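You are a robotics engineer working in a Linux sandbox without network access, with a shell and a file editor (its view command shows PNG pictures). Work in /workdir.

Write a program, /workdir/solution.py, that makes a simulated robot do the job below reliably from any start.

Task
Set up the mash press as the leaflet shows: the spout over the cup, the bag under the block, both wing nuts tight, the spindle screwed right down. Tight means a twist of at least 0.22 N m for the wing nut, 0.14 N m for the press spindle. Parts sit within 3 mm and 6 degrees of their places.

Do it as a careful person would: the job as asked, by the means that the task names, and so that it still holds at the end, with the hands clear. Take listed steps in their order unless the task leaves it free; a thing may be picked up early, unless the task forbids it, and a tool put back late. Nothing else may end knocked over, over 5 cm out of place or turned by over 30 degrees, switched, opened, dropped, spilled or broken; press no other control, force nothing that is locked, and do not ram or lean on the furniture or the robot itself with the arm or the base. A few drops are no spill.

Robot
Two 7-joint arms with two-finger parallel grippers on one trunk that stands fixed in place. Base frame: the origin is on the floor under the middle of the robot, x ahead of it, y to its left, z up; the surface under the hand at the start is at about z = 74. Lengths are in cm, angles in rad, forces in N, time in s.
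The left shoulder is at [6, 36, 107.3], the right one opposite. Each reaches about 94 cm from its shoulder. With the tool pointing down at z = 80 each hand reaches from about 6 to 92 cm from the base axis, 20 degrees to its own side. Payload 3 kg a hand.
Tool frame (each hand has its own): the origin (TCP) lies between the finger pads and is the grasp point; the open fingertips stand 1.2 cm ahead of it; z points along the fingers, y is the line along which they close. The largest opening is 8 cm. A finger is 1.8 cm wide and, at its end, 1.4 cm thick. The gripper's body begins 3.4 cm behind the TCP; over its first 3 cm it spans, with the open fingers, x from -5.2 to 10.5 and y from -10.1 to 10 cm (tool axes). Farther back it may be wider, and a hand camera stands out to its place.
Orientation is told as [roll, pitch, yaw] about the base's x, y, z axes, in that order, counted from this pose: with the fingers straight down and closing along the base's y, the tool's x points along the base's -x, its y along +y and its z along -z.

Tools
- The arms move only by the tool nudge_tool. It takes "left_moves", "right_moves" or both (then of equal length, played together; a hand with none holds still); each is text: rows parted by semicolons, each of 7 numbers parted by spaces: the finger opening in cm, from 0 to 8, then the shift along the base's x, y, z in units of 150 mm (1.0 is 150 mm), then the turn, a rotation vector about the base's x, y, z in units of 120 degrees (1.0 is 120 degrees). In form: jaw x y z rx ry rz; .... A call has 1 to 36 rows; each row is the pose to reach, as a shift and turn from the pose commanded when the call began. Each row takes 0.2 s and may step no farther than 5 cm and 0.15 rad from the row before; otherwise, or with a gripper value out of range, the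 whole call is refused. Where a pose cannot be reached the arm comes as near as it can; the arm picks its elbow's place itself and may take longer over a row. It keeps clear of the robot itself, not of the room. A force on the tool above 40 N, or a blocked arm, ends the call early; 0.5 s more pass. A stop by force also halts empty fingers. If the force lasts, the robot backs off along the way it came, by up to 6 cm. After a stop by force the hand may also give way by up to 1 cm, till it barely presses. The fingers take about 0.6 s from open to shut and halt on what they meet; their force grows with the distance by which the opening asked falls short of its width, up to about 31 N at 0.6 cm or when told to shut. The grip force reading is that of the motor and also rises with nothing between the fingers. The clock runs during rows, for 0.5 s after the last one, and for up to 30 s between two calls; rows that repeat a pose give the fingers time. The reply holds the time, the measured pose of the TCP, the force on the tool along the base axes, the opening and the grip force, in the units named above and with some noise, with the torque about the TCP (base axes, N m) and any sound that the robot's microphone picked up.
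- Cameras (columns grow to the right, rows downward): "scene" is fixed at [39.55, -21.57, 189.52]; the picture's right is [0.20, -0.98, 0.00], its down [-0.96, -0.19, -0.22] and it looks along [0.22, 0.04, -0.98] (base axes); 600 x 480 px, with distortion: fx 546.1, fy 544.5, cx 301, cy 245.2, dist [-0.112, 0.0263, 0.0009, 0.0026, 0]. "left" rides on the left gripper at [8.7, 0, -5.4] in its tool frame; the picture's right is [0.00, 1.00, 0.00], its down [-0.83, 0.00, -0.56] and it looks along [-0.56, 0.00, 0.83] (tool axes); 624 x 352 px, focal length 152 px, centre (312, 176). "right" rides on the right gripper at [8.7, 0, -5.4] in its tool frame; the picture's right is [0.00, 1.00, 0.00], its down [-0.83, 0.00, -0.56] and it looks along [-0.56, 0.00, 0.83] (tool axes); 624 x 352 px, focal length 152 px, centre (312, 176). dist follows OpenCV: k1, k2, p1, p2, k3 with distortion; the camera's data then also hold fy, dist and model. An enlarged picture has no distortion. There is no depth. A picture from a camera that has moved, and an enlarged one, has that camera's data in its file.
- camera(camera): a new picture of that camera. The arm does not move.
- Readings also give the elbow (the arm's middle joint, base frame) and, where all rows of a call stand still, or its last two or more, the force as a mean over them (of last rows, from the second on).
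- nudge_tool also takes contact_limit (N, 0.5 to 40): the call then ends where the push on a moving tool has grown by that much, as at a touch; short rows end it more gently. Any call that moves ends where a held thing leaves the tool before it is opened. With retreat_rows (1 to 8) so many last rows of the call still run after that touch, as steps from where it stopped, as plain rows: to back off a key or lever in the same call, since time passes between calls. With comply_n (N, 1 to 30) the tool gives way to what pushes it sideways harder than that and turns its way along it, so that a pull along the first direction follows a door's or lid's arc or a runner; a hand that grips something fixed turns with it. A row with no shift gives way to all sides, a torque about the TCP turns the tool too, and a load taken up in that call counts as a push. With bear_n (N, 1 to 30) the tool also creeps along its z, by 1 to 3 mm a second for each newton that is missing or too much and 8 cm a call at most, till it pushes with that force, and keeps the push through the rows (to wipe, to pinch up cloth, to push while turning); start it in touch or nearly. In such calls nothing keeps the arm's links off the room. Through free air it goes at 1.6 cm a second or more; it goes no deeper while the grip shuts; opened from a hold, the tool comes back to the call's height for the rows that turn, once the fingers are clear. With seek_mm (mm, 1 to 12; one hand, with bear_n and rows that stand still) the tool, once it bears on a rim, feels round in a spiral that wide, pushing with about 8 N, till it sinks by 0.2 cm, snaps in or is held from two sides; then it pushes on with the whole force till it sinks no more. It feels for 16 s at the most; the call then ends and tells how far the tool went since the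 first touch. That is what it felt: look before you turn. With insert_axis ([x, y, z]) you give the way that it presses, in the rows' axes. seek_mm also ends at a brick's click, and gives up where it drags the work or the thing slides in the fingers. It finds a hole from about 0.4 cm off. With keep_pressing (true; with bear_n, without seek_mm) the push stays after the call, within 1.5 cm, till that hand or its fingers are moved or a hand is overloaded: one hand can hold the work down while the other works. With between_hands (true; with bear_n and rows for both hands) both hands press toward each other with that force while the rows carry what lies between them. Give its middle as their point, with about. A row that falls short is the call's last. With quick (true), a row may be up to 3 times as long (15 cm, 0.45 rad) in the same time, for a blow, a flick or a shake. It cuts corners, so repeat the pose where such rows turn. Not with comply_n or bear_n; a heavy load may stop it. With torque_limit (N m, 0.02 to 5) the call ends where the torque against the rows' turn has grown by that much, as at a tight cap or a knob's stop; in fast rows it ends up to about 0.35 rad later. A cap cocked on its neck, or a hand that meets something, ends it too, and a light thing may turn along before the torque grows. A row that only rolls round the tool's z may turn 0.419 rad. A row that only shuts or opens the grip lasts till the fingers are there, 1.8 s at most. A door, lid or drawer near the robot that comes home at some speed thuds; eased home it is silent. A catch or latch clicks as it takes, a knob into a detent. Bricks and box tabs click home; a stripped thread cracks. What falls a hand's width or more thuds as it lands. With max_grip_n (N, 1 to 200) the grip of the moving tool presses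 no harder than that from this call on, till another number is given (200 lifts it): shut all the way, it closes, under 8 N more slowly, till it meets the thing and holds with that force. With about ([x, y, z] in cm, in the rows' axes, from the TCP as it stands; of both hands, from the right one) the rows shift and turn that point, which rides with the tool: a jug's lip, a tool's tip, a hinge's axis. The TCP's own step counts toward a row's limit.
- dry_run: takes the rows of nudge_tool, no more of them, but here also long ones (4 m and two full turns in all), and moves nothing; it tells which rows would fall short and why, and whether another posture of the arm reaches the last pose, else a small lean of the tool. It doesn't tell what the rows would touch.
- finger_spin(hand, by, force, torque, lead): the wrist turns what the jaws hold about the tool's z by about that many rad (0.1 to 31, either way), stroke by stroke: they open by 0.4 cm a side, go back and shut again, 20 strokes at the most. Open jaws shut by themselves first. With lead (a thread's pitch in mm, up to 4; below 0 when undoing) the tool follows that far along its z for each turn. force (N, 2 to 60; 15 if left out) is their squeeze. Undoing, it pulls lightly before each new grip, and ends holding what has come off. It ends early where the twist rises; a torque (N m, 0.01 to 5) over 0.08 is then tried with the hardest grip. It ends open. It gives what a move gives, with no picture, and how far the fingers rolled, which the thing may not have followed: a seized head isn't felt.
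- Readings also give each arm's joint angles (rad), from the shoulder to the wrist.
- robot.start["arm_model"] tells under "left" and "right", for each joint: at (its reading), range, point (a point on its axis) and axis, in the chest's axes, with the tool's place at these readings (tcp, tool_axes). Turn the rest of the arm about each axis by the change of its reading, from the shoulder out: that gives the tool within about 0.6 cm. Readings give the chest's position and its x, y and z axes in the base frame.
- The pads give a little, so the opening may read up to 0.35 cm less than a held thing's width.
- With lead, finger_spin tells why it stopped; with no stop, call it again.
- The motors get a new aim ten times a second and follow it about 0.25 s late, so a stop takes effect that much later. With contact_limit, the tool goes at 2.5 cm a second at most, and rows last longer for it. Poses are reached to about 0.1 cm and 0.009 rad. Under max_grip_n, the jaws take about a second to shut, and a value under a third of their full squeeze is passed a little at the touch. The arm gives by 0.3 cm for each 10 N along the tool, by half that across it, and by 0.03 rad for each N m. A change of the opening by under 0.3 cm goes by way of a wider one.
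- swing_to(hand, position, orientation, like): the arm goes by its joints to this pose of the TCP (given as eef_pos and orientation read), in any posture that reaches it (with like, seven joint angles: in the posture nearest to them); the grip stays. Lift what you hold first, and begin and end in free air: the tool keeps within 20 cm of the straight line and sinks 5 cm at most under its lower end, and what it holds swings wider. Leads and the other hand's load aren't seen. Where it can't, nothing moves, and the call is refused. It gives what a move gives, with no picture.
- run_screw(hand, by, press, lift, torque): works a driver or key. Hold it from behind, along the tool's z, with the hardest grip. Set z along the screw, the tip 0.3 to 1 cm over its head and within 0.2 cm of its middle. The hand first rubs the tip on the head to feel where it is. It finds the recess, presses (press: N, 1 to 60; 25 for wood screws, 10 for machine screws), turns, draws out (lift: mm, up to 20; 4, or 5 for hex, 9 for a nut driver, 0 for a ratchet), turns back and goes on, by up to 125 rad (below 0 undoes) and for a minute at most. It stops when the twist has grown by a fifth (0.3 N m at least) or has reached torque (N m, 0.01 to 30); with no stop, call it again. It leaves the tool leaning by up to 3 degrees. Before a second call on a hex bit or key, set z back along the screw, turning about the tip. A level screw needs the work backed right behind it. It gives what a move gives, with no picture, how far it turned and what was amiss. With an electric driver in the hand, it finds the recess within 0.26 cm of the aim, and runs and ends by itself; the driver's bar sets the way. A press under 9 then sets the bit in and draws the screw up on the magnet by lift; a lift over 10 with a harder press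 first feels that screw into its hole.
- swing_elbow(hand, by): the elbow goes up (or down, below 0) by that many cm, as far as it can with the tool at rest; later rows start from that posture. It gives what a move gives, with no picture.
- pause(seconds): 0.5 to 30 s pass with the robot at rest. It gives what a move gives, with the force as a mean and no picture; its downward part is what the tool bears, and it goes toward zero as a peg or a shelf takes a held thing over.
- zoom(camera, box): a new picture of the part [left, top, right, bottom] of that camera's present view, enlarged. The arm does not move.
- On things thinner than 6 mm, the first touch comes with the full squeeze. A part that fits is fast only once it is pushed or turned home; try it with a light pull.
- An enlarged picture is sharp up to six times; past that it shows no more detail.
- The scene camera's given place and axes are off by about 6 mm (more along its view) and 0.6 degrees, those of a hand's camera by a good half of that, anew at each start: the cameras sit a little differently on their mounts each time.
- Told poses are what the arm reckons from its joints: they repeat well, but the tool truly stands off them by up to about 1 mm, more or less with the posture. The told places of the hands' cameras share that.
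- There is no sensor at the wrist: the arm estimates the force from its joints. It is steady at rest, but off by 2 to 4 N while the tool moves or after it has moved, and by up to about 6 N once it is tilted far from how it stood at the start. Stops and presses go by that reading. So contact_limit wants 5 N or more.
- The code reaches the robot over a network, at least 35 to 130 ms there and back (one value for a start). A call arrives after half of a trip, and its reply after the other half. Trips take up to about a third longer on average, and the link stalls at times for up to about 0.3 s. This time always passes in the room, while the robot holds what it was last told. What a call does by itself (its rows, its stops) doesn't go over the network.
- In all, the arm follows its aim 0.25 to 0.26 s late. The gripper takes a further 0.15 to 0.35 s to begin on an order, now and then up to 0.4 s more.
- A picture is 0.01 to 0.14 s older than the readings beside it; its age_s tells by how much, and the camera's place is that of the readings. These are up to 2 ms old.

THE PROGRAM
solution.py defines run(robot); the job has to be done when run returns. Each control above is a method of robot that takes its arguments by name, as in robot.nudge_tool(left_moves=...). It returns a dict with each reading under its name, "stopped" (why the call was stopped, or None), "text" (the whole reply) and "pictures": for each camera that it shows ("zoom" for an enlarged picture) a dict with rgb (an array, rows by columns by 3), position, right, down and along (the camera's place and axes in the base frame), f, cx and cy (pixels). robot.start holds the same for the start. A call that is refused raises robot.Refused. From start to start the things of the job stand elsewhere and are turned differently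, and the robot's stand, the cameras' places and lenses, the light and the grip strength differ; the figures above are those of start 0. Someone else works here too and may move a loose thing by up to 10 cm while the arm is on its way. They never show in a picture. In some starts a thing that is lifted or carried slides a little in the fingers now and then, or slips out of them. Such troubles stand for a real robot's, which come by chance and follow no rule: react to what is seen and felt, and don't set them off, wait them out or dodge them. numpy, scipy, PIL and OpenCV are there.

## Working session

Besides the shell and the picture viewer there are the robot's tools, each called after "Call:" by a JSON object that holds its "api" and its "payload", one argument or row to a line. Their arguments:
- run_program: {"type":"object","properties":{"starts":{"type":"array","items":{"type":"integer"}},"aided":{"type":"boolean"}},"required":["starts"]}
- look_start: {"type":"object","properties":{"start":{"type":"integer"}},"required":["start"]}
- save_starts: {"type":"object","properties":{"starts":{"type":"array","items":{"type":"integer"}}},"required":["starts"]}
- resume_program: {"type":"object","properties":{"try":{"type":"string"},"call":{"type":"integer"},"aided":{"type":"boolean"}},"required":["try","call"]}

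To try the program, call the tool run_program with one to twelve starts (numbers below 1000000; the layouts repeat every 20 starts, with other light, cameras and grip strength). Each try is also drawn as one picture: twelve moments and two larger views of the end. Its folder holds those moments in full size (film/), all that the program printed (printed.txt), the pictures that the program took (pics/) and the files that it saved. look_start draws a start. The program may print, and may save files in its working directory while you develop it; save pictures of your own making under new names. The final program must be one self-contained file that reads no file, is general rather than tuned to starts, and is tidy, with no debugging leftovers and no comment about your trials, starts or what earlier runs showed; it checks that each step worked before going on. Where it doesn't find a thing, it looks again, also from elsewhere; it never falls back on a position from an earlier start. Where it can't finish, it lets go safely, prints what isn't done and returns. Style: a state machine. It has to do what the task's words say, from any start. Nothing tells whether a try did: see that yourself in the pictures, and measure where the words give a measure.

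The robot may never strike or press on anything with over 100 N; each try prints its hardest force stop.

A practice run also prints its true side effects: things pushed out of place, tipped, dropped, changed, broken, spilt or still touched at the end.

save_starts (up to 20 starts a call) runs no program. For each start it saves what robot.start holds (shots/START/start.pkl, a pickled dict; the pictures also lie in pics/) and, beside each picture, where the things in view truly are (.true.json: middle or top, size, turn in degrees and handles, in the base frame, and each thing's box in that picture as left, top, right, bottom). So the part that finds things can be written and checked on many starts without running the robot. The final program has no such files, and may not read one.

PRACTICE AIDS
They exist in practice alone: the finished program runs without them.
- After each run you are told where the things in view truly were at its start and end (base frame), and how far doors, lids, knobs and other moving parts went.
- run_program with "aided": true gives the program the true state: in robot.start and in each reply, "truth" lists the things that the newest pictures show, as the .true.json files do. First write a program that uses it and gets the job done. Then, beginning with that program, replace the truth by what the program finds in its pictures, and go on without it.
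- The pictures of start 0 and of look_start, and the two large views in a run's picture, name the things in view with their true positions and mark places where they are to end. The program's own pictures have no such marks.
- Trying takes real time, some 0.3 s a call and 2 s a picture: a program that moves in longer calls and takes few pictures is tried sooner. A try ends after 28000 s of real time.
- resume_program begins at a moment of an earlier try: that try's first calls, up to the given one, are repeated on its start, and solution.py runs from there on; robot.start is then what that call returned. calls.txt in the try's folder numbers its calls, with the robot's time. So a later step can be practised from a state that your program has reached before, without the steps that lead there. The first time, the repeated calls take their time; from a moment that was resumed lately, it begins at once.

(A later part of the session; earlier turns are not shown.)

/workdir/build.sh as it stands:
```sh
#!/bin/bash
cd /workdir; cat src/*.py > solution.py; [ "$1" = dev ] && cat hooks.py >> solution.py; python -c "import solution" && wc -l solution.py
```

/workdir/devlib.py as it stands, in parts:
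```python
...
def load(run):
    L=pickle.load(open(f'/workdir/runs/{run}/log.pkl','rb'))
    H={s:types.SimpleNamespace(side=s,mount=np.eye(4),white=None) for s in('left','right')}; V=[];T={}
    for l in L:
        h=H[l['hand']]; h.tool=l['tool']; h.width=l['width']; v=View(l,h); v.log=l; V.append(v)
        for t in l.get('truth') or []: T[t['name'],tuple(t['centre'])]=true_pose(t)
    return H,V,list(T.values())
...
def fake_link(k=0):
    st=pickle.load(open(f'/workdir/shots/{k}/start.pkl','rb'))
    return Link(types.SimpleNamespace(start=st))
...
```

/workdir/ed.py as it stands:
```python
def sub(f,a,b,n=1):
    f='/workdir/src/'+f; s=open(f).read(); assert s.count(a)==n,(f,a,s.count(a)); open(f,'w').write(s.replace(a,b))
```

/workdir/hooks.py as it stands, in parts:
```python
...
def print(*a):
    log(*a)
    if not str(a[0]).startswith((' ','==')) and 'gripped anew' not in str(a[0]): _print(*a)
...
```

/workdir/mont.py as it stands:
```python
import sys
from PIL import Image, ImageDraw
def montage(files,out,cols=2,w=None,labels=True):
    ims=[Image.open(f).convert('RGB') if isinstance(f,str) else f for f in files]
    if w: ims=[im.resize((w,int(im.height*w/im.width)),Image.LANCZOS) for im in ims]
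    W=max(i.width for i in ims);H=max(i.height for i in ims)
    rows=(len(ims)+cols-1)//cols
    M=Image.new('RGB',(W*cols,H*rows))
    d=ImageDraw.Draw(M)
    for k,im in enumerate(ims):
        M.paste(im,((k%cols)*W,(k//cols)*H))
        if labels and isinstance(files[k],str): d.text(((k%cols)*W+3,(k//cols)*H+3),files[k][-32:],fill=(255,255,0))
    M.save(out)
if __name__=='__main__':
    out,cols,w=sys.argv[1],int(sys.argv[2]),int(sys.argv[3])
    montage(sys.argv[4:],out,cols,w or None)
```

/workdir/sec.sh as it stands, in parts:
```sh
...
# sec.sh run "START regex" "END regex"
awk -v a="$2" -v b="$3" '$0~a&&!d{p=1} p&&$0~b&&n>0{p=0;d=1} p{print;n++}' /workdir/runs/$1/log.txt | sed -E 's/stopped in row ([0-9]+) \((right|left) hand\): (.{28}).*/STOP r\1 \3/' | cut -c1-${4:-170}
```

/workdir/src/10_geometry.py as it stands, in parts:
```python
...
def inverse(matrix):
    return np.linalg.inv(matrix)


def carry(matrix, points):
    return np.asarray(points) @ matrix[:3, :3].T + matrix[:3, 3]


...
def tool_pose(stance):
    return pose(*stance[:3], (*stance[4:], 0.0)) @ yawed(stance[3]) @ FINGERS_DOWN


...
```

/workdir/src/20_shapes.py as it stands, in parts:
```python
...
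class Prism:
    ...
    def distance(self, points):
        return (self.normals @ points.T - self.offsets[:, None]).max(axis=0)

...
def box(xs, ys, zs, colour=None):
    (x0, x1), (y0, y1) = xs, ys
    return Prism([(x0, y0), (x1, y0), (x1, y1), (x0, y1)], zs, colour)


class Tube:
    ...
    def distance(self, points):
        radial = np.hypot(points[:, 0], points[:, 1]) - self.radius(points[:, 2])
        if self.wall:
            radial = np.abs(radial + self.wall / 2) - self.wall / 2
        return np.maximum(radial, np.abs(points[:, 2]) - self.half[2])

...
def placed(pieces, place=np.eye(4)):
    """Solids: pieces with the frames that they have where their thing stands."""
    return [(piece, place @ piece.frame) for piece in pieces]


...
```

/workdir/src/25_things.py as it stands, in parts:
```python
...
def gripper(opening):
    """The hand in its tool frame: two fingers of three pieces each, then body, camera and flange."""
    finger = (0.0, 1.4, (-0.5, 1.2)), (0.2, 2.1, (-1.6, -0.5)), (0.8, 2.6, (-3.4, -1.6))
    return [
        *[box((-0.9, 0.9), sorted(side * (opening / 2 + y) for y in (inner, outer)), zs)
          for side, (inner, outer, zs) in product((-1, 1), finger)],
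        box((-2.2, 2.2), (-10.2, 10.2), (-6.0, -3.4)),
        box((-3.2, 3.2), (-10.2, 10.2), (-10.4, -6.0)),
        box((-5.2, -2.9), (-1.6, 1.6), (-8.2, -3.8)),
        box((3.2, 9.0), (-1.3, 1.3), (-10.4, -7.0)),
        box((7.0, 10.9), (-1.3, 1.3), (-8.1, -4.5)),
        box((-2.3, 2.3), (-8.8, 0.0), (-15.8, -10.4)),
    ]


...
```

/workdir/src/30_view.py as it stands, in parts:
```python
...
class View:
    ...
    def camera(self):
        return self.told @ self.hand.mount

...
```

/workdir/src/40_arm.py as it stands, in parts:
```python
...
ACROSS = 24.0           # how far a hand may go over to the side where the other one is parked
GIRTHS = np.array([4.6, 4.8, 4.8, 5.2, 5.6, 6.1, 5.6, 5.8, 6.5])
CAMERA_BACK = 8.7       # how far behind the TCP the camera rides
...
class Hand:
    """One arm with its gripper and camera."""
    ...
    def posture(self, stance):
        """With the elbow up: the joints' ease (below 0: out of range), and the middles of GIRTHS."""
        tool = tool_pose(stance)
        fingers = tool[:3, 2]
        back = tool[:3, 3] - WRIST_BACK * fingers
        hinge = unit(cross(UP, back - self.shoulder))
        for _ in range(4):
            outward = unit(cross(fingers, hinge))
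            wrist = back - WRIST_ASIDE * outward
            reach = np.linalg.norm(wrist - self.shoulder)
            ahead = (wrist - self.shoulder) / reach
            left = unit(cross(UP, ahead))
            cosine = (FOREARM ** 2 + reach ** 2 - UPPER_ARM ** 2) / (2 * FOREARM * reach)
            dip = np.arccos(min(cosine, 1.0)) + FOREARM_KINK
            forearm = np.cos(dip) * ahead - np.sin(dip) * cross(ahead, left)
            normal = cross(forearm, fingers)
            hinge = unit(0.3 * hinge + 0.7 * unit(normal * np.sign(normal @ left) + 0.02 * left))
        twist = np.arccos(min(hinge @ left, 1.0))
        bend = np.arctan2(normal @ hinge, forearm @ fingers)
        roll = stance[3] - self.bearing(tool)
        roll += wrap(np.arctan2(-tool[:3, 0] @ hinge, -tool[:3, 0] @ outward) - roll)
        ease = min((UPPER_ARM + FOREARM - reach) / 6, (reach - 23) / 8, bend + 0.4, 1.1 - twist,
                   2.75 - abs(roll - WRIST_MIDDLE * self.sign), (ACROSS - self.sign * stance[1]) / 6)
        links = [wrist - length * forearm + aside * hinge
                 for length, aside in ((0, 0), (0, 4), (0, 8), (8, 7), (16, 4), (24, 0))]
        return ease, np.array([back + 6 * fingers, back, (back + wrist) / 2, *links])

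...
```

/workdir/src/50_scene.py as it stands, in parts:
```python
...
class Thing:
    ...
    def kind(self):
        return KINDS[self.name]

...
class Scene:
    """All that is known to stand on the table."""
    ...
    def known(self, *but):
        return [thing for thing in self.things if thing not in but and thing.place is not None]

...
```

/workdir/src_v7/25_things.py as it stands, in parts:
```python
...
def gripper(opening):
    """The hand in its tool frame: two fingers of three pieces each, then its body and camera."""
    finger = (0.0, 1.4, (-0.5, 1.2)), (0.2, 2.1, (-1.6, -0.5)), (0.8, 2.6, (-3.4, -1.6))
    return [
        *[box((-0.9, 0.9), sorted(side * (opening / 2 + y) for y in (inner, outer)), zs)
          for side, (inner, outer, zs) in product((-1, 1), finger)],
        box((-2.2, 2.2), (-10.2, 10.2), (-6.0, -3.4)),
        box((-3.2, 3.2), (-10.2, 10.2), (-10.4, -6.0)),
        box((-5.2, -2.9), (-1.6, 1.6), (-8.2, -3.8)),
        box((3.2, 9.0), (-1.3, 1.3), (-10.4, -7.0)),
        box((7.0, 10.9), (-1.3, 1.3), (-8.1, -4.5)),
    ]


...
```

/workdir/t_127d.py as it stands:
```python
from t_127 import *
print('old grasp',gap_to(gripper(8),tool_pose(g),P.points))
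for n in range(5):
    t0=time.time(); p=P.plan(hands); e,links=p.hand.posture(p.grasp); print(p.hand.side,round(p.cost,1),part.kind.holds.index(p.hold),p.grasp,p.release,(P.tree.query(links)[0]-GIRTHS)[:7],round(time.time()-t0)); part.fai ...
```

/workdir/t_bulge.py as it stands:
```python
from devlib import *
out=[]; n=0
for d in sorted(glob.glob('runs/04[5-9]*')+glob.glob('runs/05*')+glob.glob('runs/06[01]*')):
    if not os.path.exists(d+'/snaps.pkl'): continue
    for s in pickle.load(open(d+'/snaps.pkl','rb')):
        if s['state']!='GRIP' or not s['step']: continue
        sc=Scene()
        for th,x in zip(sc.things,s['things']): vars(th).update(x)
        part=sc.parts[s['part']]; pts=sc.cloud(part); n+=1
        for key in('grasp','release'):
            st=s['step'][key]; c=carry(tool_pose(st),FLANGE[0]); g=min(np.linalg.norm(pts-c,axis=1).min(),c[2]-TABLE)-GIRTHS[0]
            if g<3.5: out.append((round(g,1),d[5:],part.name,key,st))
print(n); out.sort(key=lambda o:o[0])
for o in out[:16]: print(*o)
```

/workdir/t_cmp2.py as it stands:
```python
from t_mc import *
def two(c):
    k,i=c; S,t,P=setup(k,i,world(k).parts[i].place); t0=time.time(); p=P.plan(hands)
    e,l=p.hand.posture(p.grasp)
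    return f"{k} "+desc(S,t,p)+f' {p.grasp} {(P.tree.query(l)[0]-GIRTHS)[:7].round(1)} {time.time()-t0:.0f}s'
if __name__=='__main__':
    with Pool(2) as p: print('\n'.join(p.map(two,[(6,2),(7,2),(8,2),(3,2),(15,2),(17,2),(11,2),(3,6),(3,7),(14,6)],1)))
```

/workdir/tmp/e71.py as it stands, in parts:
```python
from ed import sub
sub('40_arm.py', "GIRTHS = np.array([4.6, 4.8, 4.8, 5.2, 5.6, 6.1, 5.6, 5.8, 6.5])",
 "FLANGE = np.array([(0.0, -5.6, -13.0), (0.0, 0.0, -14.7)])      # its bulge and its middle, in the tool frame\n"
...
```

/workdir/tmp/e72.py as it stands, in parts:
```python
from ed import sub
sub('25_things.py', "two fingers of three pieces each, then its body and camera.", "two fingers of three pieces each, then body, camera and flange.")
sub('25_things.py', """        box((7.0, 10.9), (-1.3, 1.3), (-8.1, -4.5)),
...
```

Call:
{"api": "run_program", "payload": {
  "starts": [127,126,46,66],
  "aided": true
}}

```text
start 127: the program ran to its end; ended at 333 s after 146 calls; force stops 0; side effects: none; picture: runs/066_start127/film.png
truly, at the start (base frame, cm): drip cup middle [53.5, 1.1, 75.8], turned 135.0 degrees; drip pan middle [57.5, 16.1, 75.0], turned 60.0 degrees; perforated barrel middle [84.5, -0.8, 77.3], turned 7.0 degrees; cassava mash bag middle [80.9, 9.3, 76.6], turned 28.0 degrees; pressing block middle [83.7, -24.5, 75.8], turned -83.0 degrees; cross beam middle [56.5, -28.5, 75.4], turned -27.0 degrees; wing nut middle [71.0, -34.2, 75.2], turned 154.0 degrees; wing nut middle [49.8, -42.6, 75.2], turned 164.0 degrees; press spindle middle [71.4, -45.2, 75.5], turned 23.0 degrees; new millstone middle [64.6, -57.5, 76.5], turned -80.0 degrees
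truly, at the end (base frame, cm): drip cup middle [62.1, -14.0, 76.4], turned 90.0 degrees; drip pan middle [70.4, -14.0, 79.5], turned -89.0 degrees; perforated barrel middle [72.1, -14.0, 82.2], turned -127.0 degrees; cassava mash bag middle [80.9, 9.3, 76.6], turned 28.0 degrees; pressing block middle [83.7, -24.5, 75.8], turned -83.0 degrees; cross beam middle [56.5, -28.5, 75.4], turned -27.0 degrees; wing nut middle [71.0, -34.2, 75.2], turned 154.0 degrees; wing nut middle [49.8, -42.6, 75.2], turned 164.0 degrees; press spindle middle [71.4, -45.2, 75.5], turned 23.0 degrees; leaflet middle [99.4, -14.0, 87.3], turned -90.0 degrees; spindle holder middle [78.0, -43.5, 75.8], turned -90.0 degrees
barrel: it is not where it was

start 126: the program ran to its end; ended at 294 s after 137 calls; force stops 0; side effects: none; picture: runs/066_start126/film.png
truly, at the start (base frame, cm): drip cup middle [59.1, -6.8, 75.8], turned -130.0 degrees; drip pan middle [62.6, 9.4, 75.0], turned -164.0 degrees; perforated barrel middle [82.3, -3.8, 77.3], turned -108.0 degrees; cassava mash bag middle [79.4, 7.9, 76.6], turned 1.0 degrees; pressing block middle [84.2, -24.2, 75.8], turned 72.0 degrees; cross beam middle [52.8, -24.1, 75.4], turned -58.0 degrees; wing nut middle [67.7, -33.0, 75.2], turned -113.0 degrees; wing nut middle [54.0, -38.8, 75.2], turned 85.0 degrees; press spindle middle [81.2, -36.3, 75.5], turned 97.0 degrees
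truly, at the end (base frame, cm): drip cup middle [62.1, -13.9, 76.4], turned 106.0 degrees; drip pan middle [70.4, -14.0, 79.5], turned -91.0 degrees; perforated barrel middle [72.1, -14.0, 82.2], turned -117.0 degrees; cassava mash bag middle [79.4, 7.9, 76.6], turned 1.0 degrees; pressing block middle [84.2, -24.2, 75.8], turned 72.0 degrees; cross beam middle [52.8, -24.1, 75.4], turned -58.0 degrees; wing nut middle [67.7, -33.0, 75.2], turned -113.0 degrees; wing nut middle [54.0, -38.8, 75.2], turned 85.0 degrees; press spindle middle [81.2, -36.3, 75.5], turned 97.0 degrees; leaflet middle [99.4, -14.0, 87.3], turned -90.0 degrees; spindle holder middle [78.1, -43.5, 75.8], turned -90.0 degrees
barrel: could not grip it

start 46: the program ran to its end; ended at 307 s after 147 calls; force stops 0; side effects: none; picture: runs/066_start46/film.png
truly, at the start (base frame, cm): drip cup middle [59.1, -6.8, 75.8], turned -131.0 degrees; drip pan middle [62.6, 9.4, 75.0], turned -164.0 degrees; perforated barrel middle [82.3, -3.8, 77.3], turned -108.0 degrees; cassava mash bag middle [79.4, 7.9, 76.6], turned 1.0 degrees; pressing block middle [84.2, -24.2, 75.8], turned 72.0 degrees; cross beam middle [52.8, -24.2, 75.4], turned -58.0 degrees; wing nut middle [67.7, -33.0, 75.2], turned -113.0 degrees; wing nut middle [54.0, -38.8, 75.2], turned 84.0 degrees; press spindle middle [81.2, -36.3, 75.5], turned 97.0 degrees; new millstone middle [64.6, -57.5, 76.5], turned -80.0 degrees; thumb nut middle [58.1, -67.5, 74.8], turned 90.0 degrees
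truly, at the end (base frame, cm): drip cup middle [62.0, -14.0, 76.4], turned 102.0 degrees; drip pan middle [70.4, -14.0, 79.5], turned -91.0 degrees; perforated barrel middle [72.1, -14.0, 82.2], turned -122.0 degrees; cassava mash bag middle [79.4, 7.9, 76.6], turned 1.0 degrees; pressing block middle [84.2, -24.2, 75.8], turned 72.0 degrees; cross beam middle [52.8, -24.2, 75.4], turned -58.0 degrees; wing nut middle [67.7, -33.0, 75.2], turned -113.0 degrees; wing nut middle [54.0, -38.8, 75.2], turned 84.0 degrees; press spindle middle [81.2, -36.3, 75.5], turned 97.0 degrees; leaflet middle [99.4, -14.0, 87.3], turned -90.0 degrees; spindle holder middle [78.0, -43.5, 75.8], turned -90.0 degrees
barrel: could not grip it

start 66: the program ran to its end; ended at 300 s after 145 calls; force stops 0; side effects: none; picture: runs/066_start66/film.png
truly, at the start (base frame, cm): drip cup middle [59.1, -6.8, 75.8], turned -130.0 degrees; drip pan middle [62.6, 9.4, 75.0], turned -164.0 degrees; perforated barrel middle [82.3, -3.8, 77.3], turned -108.0 degrees; cassava mash bag middle [79.4, 7.9, 76.6], turned 1.0 degrees; pressing block middle [84.2, -24.2, 75.8], turned 72.0 degrees; cross beam middle [52.8, -24.1, 75.4], turned -58.0 degrees; wing nut middle [67.7, -33.0, 75.2], turned -113.0 degrees; wing nut middle [54.0, -38.8, 75.2], turned 85.0 degrees; press spindle middle [81.2, -36.3, 75.5], turned 97.0 degrees; spindle holder middle [78.1, -43.5, 75.8], turned -90.0 degrees; new millstone middle [64.6, -57.5, 76.5], turned -80.0 degrees
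truly, at the end (base frame, cm): drip cup middle [62.0, -13.9, 76.4], turned 106.0 degrees; drip pan middle [70.3, -14.0, 79.5], turned -92.0 degrees; perforated barrel middle [72.1, -13.9, 82.2], turned -123.0 degrees; cassava mash bag middle [79.4, 7.9, 76.6], turned 1.0 degrees; pressing block middle [84.2, -24.2, 75.8], turned 72.0 degrees; cross beam middle [52.8, -24.1, 75.4], turned -58.0 degrees; wing nut middle [67.7, -33.0, 75.2], turned -113.0 degrees; wing nut middle [54.0, -38.8, 75.2], turned 85.0 degrees; press spindle middle [81.2, -36.3, 75.5], turned 97.0 degrees; leaflet middle [99.4, -14.0, 87.3], turned -90.0 degrees; spindle holder middle [78.1, -43.5, 75.8], turned -90.0 degrees
barrel: could not grip it
```

```bash
cd /workdir; for s in 127 126 46; do echo "=========== $s"; awk '/== PLAN barrel/{f=1} f' runs/066_start$s/log.txt | cut -c1-190 | sed 's/ el=.*q5=[-0-9.]*//; s/stopped in row/row/' | grep -v "elbow" | head -$([ $s = 127 ] && echo 44 || echo 38); done
```

```text
=========== 127
== PLAN barrel @76 t=168
   plan left hold 5 cost 1.9 grasp [84.46 -0.84 79.6  -3.4  -0.12 -0.43] release [54.    4.   79.6  -0.78  0.32  0.32] seats False tipped 0.00>0.00 cpu 3.5
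== APPROACH barrel @76 t=168
   #77 t=176 r n17 p=[33.95, -49.98, 112.01] o=[-0.003, 0.0, 0.002] F=[0.6, -0.5, -0.9] Tz=-0.07 w=1.26 
   #78 t=183 l n32 p=[84.46, -0.85, 85.55] o=[0.0, 0.45, 2.878] F=[-0.3, 0.1, 0.0] Tz=0.22 w=7.99 
   belief 0.29 edge 0.16 colour 0.78 spill 0.19 views [79]
barrel: it is not where it was
   place [84.46 -0.84 77.25] tilt 0.0 | true [83.6, 2.1, 77.3] yaw 8.0 tilt 0 err [ 0.86 -2.94 -0.05] cpu 0.4
== SEARCH barrel @79 t=183
   #80 t=190 l n33 p=[33.97, 50.01, 111.96] o=[-0.002, 0.007, 0.002] F=[-0.8, -0.3, 0.5] Tz=0.16 w=7.99 
   #82 t=196 r n18 p=[69.56, 1.88, 100.95] o=[0.0, 0.0, -1.152] F=[0.1, -0.4, -0.5] Tz=0.07 w=1.26 
   #85 t=201 r n15 p=[73.52, -5.73, 101.0] o=[0.0, -0.004, 0.419] F=[1.0, 0.3, 0.3] Tz=-0.03 w=1.26 
   #88 t=206 r n15 p=[76.59, -13.72, 100.99] o=[0.005, 0.005, 1.992] F=[0.0, -0.5, -0.4] Tz=0.13 w=1.26 
   #91 t=211 r n15 p=[73.54, -5.77, 101.0] o=[-0.002, 0.0, -2.716] F=[1.2, -1.0, 1.0] Tz=0.08 w=1.26 
   search 0.77 [83.68  2.06 77.25] tilt 0.0 | true [83.6, 2.1, 77.3] yaw 8.0 tilt 0 err [ 0.08 -0.04 -0.05]
   place [83.68  2.06 77.25] tilt 0.0 | true [83.6, 2.1, 77.3] yaw 8.0 tilt 0 err [ 0.08 -0.04 -0.05] cpu 1.4
== PLAN barrel @92 t=211
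   plan left hold 4 cost 1.4 grasp [83.68  2.06 79.6  -0.52 -0.22 -0.39] release [54.    4.   79.6  -2.62 -0.23  0.39] seats False tipped 0.00>0.00 cpu 3.7
== APPROACH barrel @92 t=211
   #93 t=222 r n31 p=[33.98, -49.99, 112.04] o=[-0.003, 0.0, 0.0] F=[-0.2, -0.1, -0.4] Tz=0.0 w=1.26 
   #94 t=227 l n21 p=[83.64, 2.03, 85.57] o=[0.0, -0.449, -0.52] F=[0.4, -0.1, 0.9] Tz=0.31 w=7.99 
   belief 0.74 edge 0.83 colour 0.81 spill 0.10 views [95]
   place [83.67  2.24 77.25] tilt 0.0 | true [83.6, 2.1, 77.3] yaw 8.0 tilt 0 err [ 0.07  0.14 -0.05] cpu 0.4
== GRIP barrel @95 t=227
   #97 t=231 l n3 p=[83.68, 2.24, 82.12] o=[0.0, -0.45, -0.52] F=[1.0, -0.3, 1.1] Tz=0.18 w=7.99 
   #98 t=233 l n10 p=[83.64, 2.28, 79.61] o=[0.0, -0.45, -0.52] F=[0.2, -0.1, 0.6] Tz=0.19 w=7.99 
   #99 t=235 l n1 p=[83.67, 2.28, 79.62] o=[-0.002, -0.45, -0.52] F=[-0.1, 0.9, -0.2] Tz=0.13 w=6.99 
   held [83.67  2.28 77.27] tilt 0.1 | true [83.7, 2.2, 77.3] yaw 8.0 tilt 0 err [-0.03  0.08 -0.03] bias 0.15 change [ 0.05  0.09  0.05 -0.28 -0.01 -0.  ]
   belief 0.75 edge 0.83 colour 0.75 spill 0.05 views [100]
== CARRY barrel @100 t=235
   #101 t=244 l n36 p=[53.0, 2.3, 82.55] o=[0.0, -0.454, -2.611] F=[-0.4, -0.3, -0.5] Tz=0.01 w=6.99 
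   #102 t=245 l n2 p=[54.08, 4.01, 82.61] o=[0.0, -0.452, -2.62] F=[-0.1, 1.1, -0.5] Tz=0.1 w=6.99 
   #104 t=247 l n2 p=[54.0, 3.99, 81.61] o=[0.003, -0.448, -2.62] F=[-0.9, 1.7, 0.5] Tz=0.18 w=6.99 
== SET_DOWN barrel @104 t=247
   #106 t=251 l n9 p=[54.04, 4.01, 79.63] o=[0.002, -0.45, -2.619] F=[-0.3, 0.6, 2.2] Tz=0.17 w=6.99 row 9 (left hand): the force on the tool changed by as mu
   #107 t=252 l n1 p=[54.03, 4.0, 79.62] o=[0.002, -0.45, -2.618] F=[-0.6, 0.9, 1.9] Tz=0.17 w=7.99 
   #108 t=254 l n6 p=[54.72, 4.43, 82.91] o=[0.002, -0.45, -2.618] F=[-0.5, 0.8, 0.7] Tz=-0.16 w=7.99 
barrel: set down to be gripped anew
== SEARCH barrel @108 t=254
   #109 t=260 l n27 p=[33.99, 50.03, 112.02] o=[-0.003, 0.002, 0.002] F=[-1.0, 1.4, 1.3] Tz=-0.04 w=7.99 
   #111 t=265 r n19 p=[47.62, 11.67, 101.02] o=[-0.002, 0.005, -0.875] F=[-0.3, -0.2, 0.2] Tz=-0.02 w=1.26 
   #114 t=271 r n15 p=[46.35, -2.41, 100.96] o=[-0.003, 0.0, 0.696] F=[-0.2, 0.6, 0.5] Tz=-0.01 w=1.26 
   #116 t=274 r n15 p=[60.44, -3.74, 101.02] o=[0.004, 0.0, 2.265] F=[-0.8, -0.6, 1.2] Tz=-0.05 w=1.26 
   #118 t=279 r n21 p=[55.96, -35.98, 111.96] o=[-0.004, -0.002, 0.0] F=[0.0, 0.0, 0.8] Tz=0.04 w=1.26 
=========== 126
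== PLAN barrel @73 t=159
   plan left hold 5 cost 3.2 grasp [82.28 -3.84 79.6  -3.4  -0.11 -0.44] release [54.    4.   79.6  -0.78  0.32  0.32] seats False tipped 0.00>0.00 cpu 5.2
== APPROACH barrel @73 t=159
   #74 t=169 r n17 p=[33.97, -49.94, 111.93] o=[-0.002, -0.003, 0.0] F=[-1.6, 1.1, -1.0] Tz=-0.15 w=1.26 
   #76 t=178 l n32 p=[82.3, -3.86, 91.95] o=[0.002, 0.449, 2.881] F=[-0.6, 0.7, 0.1] Tz=-0.15 w=8.0 
   #78 t=180 l n3 p=[82.26, -3.89, 85.6] o=[0.002, 0.449, 2.883] F=[-1.8, 2.8, -0.4] Tz=-0.31 w=8.0 
   belief 0.78 edge 0.90 colour 0.93 spill 0.14 views [79]
   place [82.24 -3.81 77.25] tilt 0.0 | true [82.3, -3.8, 77.3] yaw -108.0 tilt 0 err [-0.06 -0.01 -0.05] cpu 0.6
== GRIP barrel @79 t=180
   #81 t=183 l n3 p=[82.21, -3.81, 82.83] o=[0.003, 0.443, 2.885] F=[1.3, 3.3, -1.8] Tz=-0.3 w=8.0 row 3 (left hand): the force on the tool changed by as muc
   #82 t=184 l n3 p=[82.27, -3.78, 88.84] o=[0.002, 0.449, 2.883] F=[0.3, 0.9, -2.9] Tz=-0.28 w=8.0 
barrel: could not grip it
== SEARCH barrel @82 t=184
   #83 t=191 l n33 p=[33.99, 49.97, 112.01] o=[0.004, 0.0, 0.0] F=[-1.5, -1.7, 0.1] Tz=-0.08 w=8.0 
   #85 t=197 r n18 p=[70.21, 0.74, 100.97] o=[-0.005, -0.004, -1.175] F=[-2.0, 0.3, -1.1] Tz=-0.13 w=1.26 
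   #88 t=201 r n15 p=[73.03, -7.68, 100.99] o=[0.002, 0.0, 0.403] F=[-0.9, 0.0, -1.1] Tz=-0.23 w=1.26 
   #91 t=206 r n15 p=[77.13, -15.56, 100.95] o=[0.002, 0.002, 1.969] F=[-1.3, 1.2, -0.4] Tz=0.05 w=1.26 
   #94 t=211 r n15 p=[74.2, -7.22, 100.96] o=[0.002, 0.0, -2.742] F=[-1.6, 1.5, -1.1] Tz=0.01 w=1.26 
   search 0.73 [82.29 -3.81 77.25] tilt 0.0 | true [82.3, -3.8, 77.3] yaw -108.0 tilt 0 err [-0.01 -0.01 -0.05]
   place [82.29 -3.81 77.25] tilt 0.0 | true [82.3, -3.8, 77.3] yaw -108.0 tilt 0 err [-0.01 -0.01 -0.05] cpu 1.5
== PLAN barrel @95 t=211
   plan right hold 34 cost 3.1 grasp [79.39 -2.14 80.    1.05  0.13 -0.07] release [51.09  5.67 80.    1.05  0.13 -0.07] seats False tipped 0.00>0.00 cpu 4.8
== APPROACH barrel @95 t=211
   #97 t=223 r n23 p=[79.36, -2.18, 92.0] o=[0.0, -0.154, 1.047] F=[-0.2, 0.2, -0.9] Tz=-0.06 w=1.56 
   #98 t=224 r n3 p=[79.37, -2.18, 85.95] o=[0.0, -0.153, 1.049] F=[-1.2, 1.2, -0.6] Tz=0.02 w=1.56 
   belief 0.67 edge 0.82 colour 0.85 spill 0.21 views [99]
   place [82.31 -3.8  77.25] tilt 0.0 | true [82.3, -3.8, 77.3] yaw -108.0 tilt 0 err [ 0.01  0.   -0.05] cpu 0.3
== GRIP barrel @99 t=224
   #100 t=227 r n3 p=[79.39, -2.1, 82.51] o=[0.0, -0.153, 1.049] F=[-1.4, 0.3, -0.5] Tz=0.15 w=1.56 
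   #101 t=229 r n10 p=[79.41, -2.11, 80.04] o=[0.0, -0.153, 1.049] F=[-0.4, -0.5, -1.1] Tz=-0.02 w=1.56 
   #102 t=230 r n1 p=[79.4, -2.09, 80.06] o=[-0.002, -0.145, 1.049] F=[-0.3, -0.2, -1.2] Tz=-0.05 w=0.4 
   held [82.3  -3.78 77.32] tilt 0.3 | true [82.2, -3.7, 77.3] yaw -106.0 tilt 0 err [ 0.1  -0.08  0.02] bias 0.07 change [-0.03  0.06 -0.01  0.29 -0.13  0.01]
   belief 0.71 edge 0.86 colour 0.86 spill 0.17 views [103]
== CARRY barrel @103 t=230
   #104 t=236 r n23 p=[51.12, 5.66, 82.99] o=[-0.002, -0.145, 1.049] F=[0.4, 0.3, -1.8] Tz=-0.05 w=0.4 
   #105 t=237 r n2 p=[51.13, 5.69, 82.02] o=[-0.002, -0.145, 1.049] F=[-1.8, -0.1, -1.6] Tz=-0.06 w=0.4 
== SET_DOWN barrel @105 t=237
   #106 t=239 r n9 p=[51.09, 5.71, 80.08] o=[-0.002, -0.15, 1.047] F=[-1.5, -0.5, 2.8] Tz=0.02 w=0.4 
=========== 46
== PLAN barrel @78 t=169
   plan left hold 5 cost 3.2 grasp [82.21 -3.82 79.6  -3.4  -0.11 -0.44] release [54.    4.   79.6  -0.78  0.32  0.32] seats False tipped 0.00>0.00 cpu 4.7
== APPROACH barrel @78 t=169
   #79 t=178 r n17 p=[34.02, -49.99, 111.97] o=[-0.002, 0.002, -0.003] F=[-0.9, -1.1, 1.8] Tz=-0.03 w=1.26 
   #81 t=186 l n32 p=[82.29, -3.78, 91.99] o=[0.0, 0.443, 2.882] F=[0.3, 0.9, 1.4] Tz=-0.01 w=7.99 
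   #83 t=188 l n3 p=[82.24, -3.81, 85.56] o=[0.0, 0.454, 2.883] F=[1.2, 0.7, -0.2] Tz=-0.07 w=7.99 
   belief 0.79 edge 0.94 colour 0.94 spill 0.16 views [84]
   place [82.25 -3.94 77.25] tilt 0.0 | true [82.3, -3.8, 77.3] yaw -108.0 tilt 0 err [-0.05 -0.14 -0.05] cpu 0.5
== GRIP barrel @84 t=188
   #86 t=191 l n3 p=[82.22, -3.9, 83.18] o=[0.0, 0.451, 2.883] F=[1.3, 0.0, 1.3] Tz=-0.06 w=7.99 row 2 (left hand): the force on the tool changed by as much 
   #87 t=192 l n3 p=[82.25, -3.95, 89.2] o=[0.0, 0.454, 2.883] F=[-0.7, 0.9, 0.7] Tz=-0.11 w=7.99 
barrel: could not grip it
== SEARCH barrel @87 t=192
   #88 t=200 l n33 p=[34.01, 49.94, 112.03] o=[-0.007, 0.0, 0.005] F=[-0.5, 0.7, -0.1] Tz=0.15 w=7.99 
   #90 t=205 r n18 p=[70.18, 0.74, 100.95] o=[-0.001, 0.002, -1.176] F=[-1.5, 0.6, 0.4] Tz=-0.03 w=1.26 
   #93 t=210 r n15 p=[73.02, -7.85, 100.99] o=[0.002, -0.002, 0.396] F=[-1.3, 1.0, 1.5] Tz=0.02 w=1.26 
   #96 t=215 r n15 p=[77.18, -15.69, 100.97] o=[0.0, 0.004, 1.965] F=[-2.5, 0.3, 2.5] Tz=-0.07 w=1.26 
   #99 t=220 r n15 p=[74.23, -7.29, 101.08] o=[0.003, 0.003, -2.744] F=[-0.1, -0.5, 0.7] Tz=0.07 w=1.26 
   search 0.69 [82.23 -3.82 77.25] tilt 0.0 | true [82.3, -3.8, 77.3] yaw -108.0 tilt 0 err [-0.07 -0.02 -0.05]
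   place [82.23 -3.82 77.25] tilt 0.0 | true [82.3, -3.8, 77.3] yaw -108.0 tilt 0 err [-0.07 -0.02 -0.05] cpu 1.5
== PLAN barrel @100 t=220
   plan right hold 34 cost 3.0 grasp [79.33 -2.15 80.    1.05  0.13 -0.07] release [51.09  5.67 80.    1.05  0.13 -0.07] seats False tipped 0.00>0.00 cpu 4.4
== APPROACH barrel @100 t=220
   #102 t=232 r n23 p=[79.38, -2.18, 91.96] o=[-0.003, -0.148, 1.049] F=[-0.2, 1.4, 0.6] Tz=-0.03 w=1.55 
   #103 t=233 r n3 p=[79.33, -2.13, 85.98] o=[-0.003, -0.148, 1.051] F=[-2.0, 0.6, 1.1] Tz=0.01 w=1.55 
   belief 0.65 edge 0.84 colour 0.82 spill 0.22 views [104]
   place [82.26 -3.82 77.25] tilt 0.0 | true [82.3, -3.8, 77.3] yaw -108.0 tilt 0 err [-0.04 -0.02 -0.05] cpu 0.3
== GRIP barrel @104 t=233
   #105 t=235 r n3 p=[79.32, -2.13, 82.53] o=[-0.003, -0.15, 1.051] F=[-2.1, 0.6, 1.5] Tz=0.08 w=1.55 
   #106 t=238 r n10 p=[79.38, -2.13, 80.06] o=[-0.003, -0.15, 1.051] F=[-1.2, 0.0, 2.6] Tz=0.05 w=1.55 
   #107 t=239 r n1 p=[79.38, -2.13, 80.06] o=[-0.004, -0.15, 1.042] F=[-1.2, -0.8, 1.5] Tz=0.0 w=0.41 
   held [82.28 -3.83 77.32] tilt 0.2 | true [82.2, -3.8, 77.3] yaw -107.0 tilt 0 err [ 0.08 -0.03  0.02] bias 0.22 change [-0.18  0.08 -0.05 -0.17  0.82  0.16]
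   belief 0.62 edge 0.83 colour 0.81 spill 0.24 views [108]
== CARRY barrel @108 t=239
   #109 t=245 r n23 p=[51.11, 5.65, 83.03] o=[0.005, -0.15, 1.047] F=[-0.4, 1.0, 0.0] Tz=-0.14 w=0.41 
   #110 t=246 r n2 p=[51.08, 5.71, 81.98] o=[-0.002, -0.153, 1.049] F=[-1.8, -0.1, -0.4] Tz=0.26 w=0.41 
== SET_DOWN barrel @110 t=246
   #111 t=248 r n9 p=[51.08, 5.71, 80.03] o=[-0.004, -0.152, 1.049] F=[-2.5, -0.5, 3.1] Tz=-0.01 w=0.41 row 9 (right hand): the force on the tool changed by a
```

```bash
cd /workdir && cat > t_bulge3.py <<'E'
from devlib import *
link=fake_link(127); L=Hand(link,'left')
for run,z in(('066_start126',82.7),('066_start46',83.1),('066_start66',83),('060_start86',83)):
    for s in pickle.load(open(f'runs/{run}/snaps.pkl','rb')):
        if s['state']=='GRIP' and s['part']==2:
            sc=Scene()
            for th,x in zip(sc.things,s['things']): vars(th).update(x)
            st=s['step']['grasp'].copy(); st[2]=z; T=tool_pose(st); print(run,st)
            for th in sc.known():
                pts=carry(th.place,th.kind.cloud); loc=carry(inverse(T),pts); d=distance(placed(gripper(8)),loc); i=d.argmin()
                dl=(np.linalg.norm(pts[:,None]-L.posture(st)[1],axis=2)-GIRTHS)
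                if d[i]<2.5 or dl.min()<3: print('   ',th.name,pts[i],loc[i],round(d[i],2),'links',dl.min(0)[:6])
            break
E
python3 t_bulge3.py; awk '/== GRIP barrel/{f=1} f' runs/066_start66/log.txt | head -4 | cut -c1-250; awk '/== GRIP barrel/{f=1} f' runs/066_start126/log.txt | head -4 | cut -c1-400
```

```text
066_start126 [82.24 -3.81 82.7  -3.4  -0.12 -0.43]
    press [72.45 -6.33 90.89] [ -4.36   4.96 -11.2 ] 1.16 links [ 1.2   4.22  4.38  6.    8.03 10.57]
    barrel [80.78 -7.   80.5 ] [-1.48  3.45  1.73] 0.58 links [11.11 16.75 16.4  16.53 16.55 17.02]
066_start46 [82.25 -3.94 83.1  -3.4  -0.11 -0.44]
    press [72.4  -6.31 91.48] [ -4.4    4.77 -11.43] 1.2 links [ 1.29  4.47  4.5   5.99  8.01 10.54]
    barrel [80.84 -6.81 80.5 ] [-1.7   3.14  2.06] 0.86 links [11.5  17.14 16.76 16.85 16.88 17.35]
066_start66 [82.25 -3.76 83.   -3.4  -0.12 -0.44]
    press [72.37 -6.32 91.48] [ -4.32   5.   -11.5 ] 1.12 links [ 1.4   4.5   4.57  6.1   8.14 10.69]
    barrel [80.84 -6.8  80.5 ] [-1.61  3.3   2.  ] 0.8 links [11.4  17.04 16.67 16.77 16.79 17.26]
060_start86 [82.51 -3.87 83.   -0.25 -0.11 -0.44]
    press [72.44 -6.34 93.55] [  3.64  -4.9  -13.48] 1.34 links [ 1.44  4.46  4.44  5.91  7.99 10.56]
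    barrel [81.13 -6.92 80.5 ] [ 1.61 -3.3   2.  ] 0.8 links [11.4  17.04 16.67 16.77 16.8  17.27]
== GRIP barrel @86 t=185
   #87 t=187 l n3 p=[82.23, -3.72, 83.14] o=[0.0, 0.45, 2.883] F=[0.5, 0.1, 0.9] Tz=-0.16 w=7.99 el=111 q1=0.4 q5=-0.4 stopped in row 2 (left hand): the force on the tool changed by as much as was asked; the commanded pose now li
   #88 t=188 l n3 p=[82.23, -3.73, 89.15] o=[-0.002, 0.454, 2.881] F=[-0.7, 0.1, 1.8] Tz=-0.02 w=7.99 el=115 q1=0.4 q5=-0.4 
barrel: could not grip it
== GRIP barrel @79 t=180
   #80 elbow swing_elbow [35.5, 23.1, 112.7] q5=-0.5 None
   #81 t=183 l n3 p=[82.21, -3.81, 82.83] o=[0.003, 0.443, 2.885] F=[1.3, 3.3, -1.8] Tz=-0.3 w=8.0 el=111 q1=0.4 q5=-0.5 stopped in row 3 (left hand): the force on the tool changed by as much as was asked; the commanded pose now li
   #82 t=184 l n3 p=[82.27, -3.78, 88.84] o=[0.002, 0.449, 2.883] F=[0.3, 0.9, -2.9] Tz=-0.28 w=8.0 el=115 q1=0.3 q5=-0.5 
```

```bash
cd /workdir && cp src_v7/60_plan.py src/ && cat > tmp/e73.py <<'E'
from ed import sub
sub('25_things.py', "two fingers of three pieces each, then body, camera and flange.", "two fingers of three pieces each, then its body and camera.")
sub('25_things.py', """        box((-2.3, 2.3), (-8.8, 0.0), (-15.8, -10.4)),
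""", "")
sub('40_arm.py', "GIRTHS = np.array([4.6, 4.8, 4.8, 5.2, 5.6, 6.1, 5.6, 5.8, 6.5])",
 "GIRTHS = np.array([3.4, 4.6, 4.8, 4.8, 5.2, 5.6, 6.1, 5.6, 5.8, 6.5])")
sub('40_arm.py', "        return ease, np.array([back + 6 * fingers, back, (back + wrist) / 2, *links])",
"""        bulge = carry(tool, (0.0, -5.4 * self.sign, -13.0))     # on the flange, behind the gripper
        return ease, np.array([bulge, back + 6 * fingers, back, (back + wrist) / 2, *links])""")
E
PYTHONPATH=. python3 tmp/e73.py; diff -r src_v7 src; python3 t_127d.py | tail -5;  timeout 200 python3 t_cmp2.py; sed -i 's/c=carry(tool_pose(st),FLANGE\[0\])/c=carry(tool_pose(st),(0,-5.4 if s["step"]["hand"]=="right" else 5.4,-13))/' t_bulge.py; timeout 200 python3 t_bulge.py
```

```text
diff -r src_v7/25_things.py src/25_things.py
183a184,185
>         *[Hold(yawed(yaw) @ pose(3.35, z=6.0), 0.35, 1.6, seats=False, risk=2.0)
>           for yaw in np.arange(24) * PI / 12],
diff -r src_v7/40_arm.py src/40_arm.py
6c6
< GIRTHS = np.array([4.6, 4.8, 4.8, 5.2, 5.6, 6.1, 5.6, 5.8, 6.5])
---
> GIRTHS = np.array([3.4, 4.6, 4.8, 4.8, 5.2, 5.6, 6.1, 5.6, 5.8, 6.5])
90c90,91
<         return ease, np.array([back + 6 * fingers, back, (back + wrist) / 2, *links])
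---
>         bulge = carry(tool, (0.0, -5.4 * self.sign, -13.0))     # on the flange, behind the gripper
>         return ease, np.array([bulge, back + 6 * fingers, back, (back + wrist) / 2, *links])
diff -r src_v7/50_scene.py src/50_scene.py
36c36
<     doubted: np.ndarray = np.inf                    # where it last seemed to have been moved
---
>     doubts: list = field(default_factory=list)      # places that a close picture did not bear out
diff -r src_v7/70_job.py src/70_job.py
184,186c184,186
<         """Whether a close picture agrees with this place; less will do if the part was found there anew."""
<         part = self.part
<         least = LIKELY if np.linalg.norm(place[:3, 3] - part.doubted) < 1.0 else part.kind.plain
---
>         """Whether a close picture agrees with this place; less will do each time it is found there anew."""
>         part, middle = self.part, carry(place, self.part.kind.skin).mean(axis=0)
>         doubts = sum(np.linalg.norm(middle - doubt) < 1.0 for doubt in part.doubts)
188c188
<         if belief(*scene) > share * least or not traces(*scene):
---
>         if belief(*scene) > share * (LIKELY / doubts if doubts else part.kind.plain) or not traces(*scene):
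190c190
<         part.doubted = place[:3, 3]
---
>         part.doubts.append(middle)
right 4.3 41 [ 84.43 -10.3   80.     2.88  -0.12  -0.43] [50.76  4.87 80.    1.31 -0.43  0.12] [4.66 1.69 1.5  1.07 2.9  0.81 0.77] 6
right 4.5 34 [82.4  -5.38 80.    1.05  0.13 -0.07] [51.1   5.67 80.    1.05  0.13 -0.07] [9.21 4.38 6.25 3.53 2.1  0.77 1.34] 5
right 4.9 41 [ 84.43 -10.3   80.     2.88  -0.12  -0.43] [50.76  4.87 80.    1.31 -0.43  0.12] [4.66 1.69 1.5  1.07 2.9  0.81 0.77] 5
right 5.1 43 [ 86.17 -10.3   80.     3.4    0.16  -0.58] [50.76  4.87 80.    1.31 -0.58  0.16] [1.55 3.67 3.35 1.76 0.91 2.28 0.65] 5
right 5.1 34 [82.4  -5.38 80.    1.05  0.13 -0.07] [51.1   5.67 80.    1.05  0.13 -0.07] [9.21 4.38 6.25 3.53 2.1  0.77 1.34] 5
6 barrel:r* c2.9 h35 lean0.1 e0.35 g0.6 -> (51,7) yaw1.1 lean0.1 e0.78 g2.0 [79.12 -2.32 80.    1.14  0.14 -0.06] [7.4 1.6 4.1 1.8 1.4 1.8 3.8] 7s
7 barrel:l* c1.9 h5 lean0.4 e0.16 g1.8 -> (54,4) yaw-2.4 lean0.4 e0.50 g2.0 [84.43 -0.79 79.6  -0.26 -0.12 -0.43] [ 8.8  4.4  4.6  5.1  6.8  9.6 11.4] 4s
8 barrel:l* c1.9 h5 lean0.4 e0.16 g1.3 -> (54,4) yaw-2.8 lean0.4 e0.71 g2.0 [83.95 -1.32 79.6  -0.17 -0.07 -0.44] [ 9.1  3.1  3.3  4.1  6.2  8.7 11.4] 5s
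3 barrel:l* c1.0 h3 lean0.3 e0.53 g2.0 -> (54,6) yaw-2.3 lean0.3 e0.64 g2.0 [81.78  4.46 79.6  -0.78 -0.21 -0.21] [ 9.6 10.1 11.6 11.3 11.8 13.5 12.4] 6s
15 barrel:r c0.3 h4 lean0.1 e0.50 g1.3 ->  yaw1.0 lean0.1 e0.97 g1.5 [ 78.69 -17.29  79.6   -0.49   0.07   0.13] [ 7.6  9.2 11.3  9.1  6.   4.9  3.2] 3s
17 barrel:r c0.6 h4 lean0.1 e0.40 g1.0 ->  yaw1.0 lean0.1 e0.97 g1.5 [ 79.07 -14.46  79.6   -0.67   0.09   0.12] [ 8.4  9.5 11.6  8.6  6.3  4.   3.1] 5s
11 barrel:r c0.4 h9 lean0.0 e0.67 g0.7 ->  yaw0.8 lean0.0 e1.09 g1.5 [ 78.55 -12.06  79.6    0.75  -0.     0.  ] [8.2 6.6 8.3 5.1 2.8 1.3 1.6] 3s
3 nut:r c1.0 h0 lean0.0 e0.77 g0.4 ->  yaw0.6 lean0.0 e1.10 g1.0 [ 59.37 -23.67  75.5    1.56  -0.     0.  ] [ 2.3  6.3  6.9 11.  14.8 15.2 15.1] 2s
3 nut:r c1.0 h0 lean0.0 e0.93 g0.4 ->  yaw0.8 lean0.0 e1.10 g1.0 [ 68.24 -29.89  75.5    0.4   -0.     0.  ] [7.9 2.  3.  5.4 8.4 6.6 5.4] 1s
14 nut:r* c0.3 h3 lean0.0 e0.54 g1.1 -> (54,-22) yaw-0.2 lean0.0 e0.69 g2.0 [ 73.81 -25.47  75.8   -1.27  -0.     0.  ] [7.2 2.2 3.4 5.6 8.5 6.7 6. ] 7s
747
0.3 056_start62 nut grasp [ 61.4  -38.92  75.75   1.62  -0.6   -0.03]
0.3 059_start83 nut grasp [ 68.57 -28.71  75.8    1.83  -0.     0.  ]
1.8 046_start44 bag grasp [56.52  1.35 76.99 -1.16  0.92  0.08]
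1.9 061_start94 nut grasp [ 73.95 -25.44  75.8    1.86  -0.     0.  ]
2.2 046_start40 bag grasp [55.    2.53 76.71 -1.56  1.05  0.01]
2.3 045_start45 barrel release [ 66.99 -18.94  84.5    0.98   0.12  -0.08]
2.4 047_start23 nut grasp [ 59.38 -23.83  75.5    1.56  -0.     0.  ]
2.4 047_start38 barrel release [ 72.15 -13.95  84.55   0.98   0.12  -0.08]
2.4 059_start80 barrel release [ 72.11 -13.94  84.55   0.98   0.12  -0.08]
2.4 059_start83 nut grasp [ 59.28 -23.76  75.5    1.55  -0.     0.  ]
2.6 045_start36 barrel release [ 71.99 -14.1   84.5    1.05   0.13  -0.08]
2.6 046_start40 barrel release [ 72.03 -13.95  84.55   1.05   0.13  -0.07]
2.6 056_start56 barrel release [ 72.05 -13.94  84.55   1.05   0.13  -0.07]
2.6 059_start76 barrel release [ 72.12 -13.93  84.55   1.05   0.13  -0.07]
2.6 060_start89 barrel release [ 67.05 -18.94  84.55   1.05   0.13  -0.08]
2.6 061_start91 barrel release [ 67.09 -19.11  84.55   2.09  -0.13  -0.08]
```

```bash
cd /workdir && echo '{}' > dev.json && rm -rf src_v8 && cp -r src src_v8 && ./build.sh && cp solution.py solution_v8.py && awk 'length>110' solution.py | wc -l && python3 -m pyflakes solution.py 2>&1 | head
```

```text
1949 solution.py
0
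python3.13: No module named pyflakes
```

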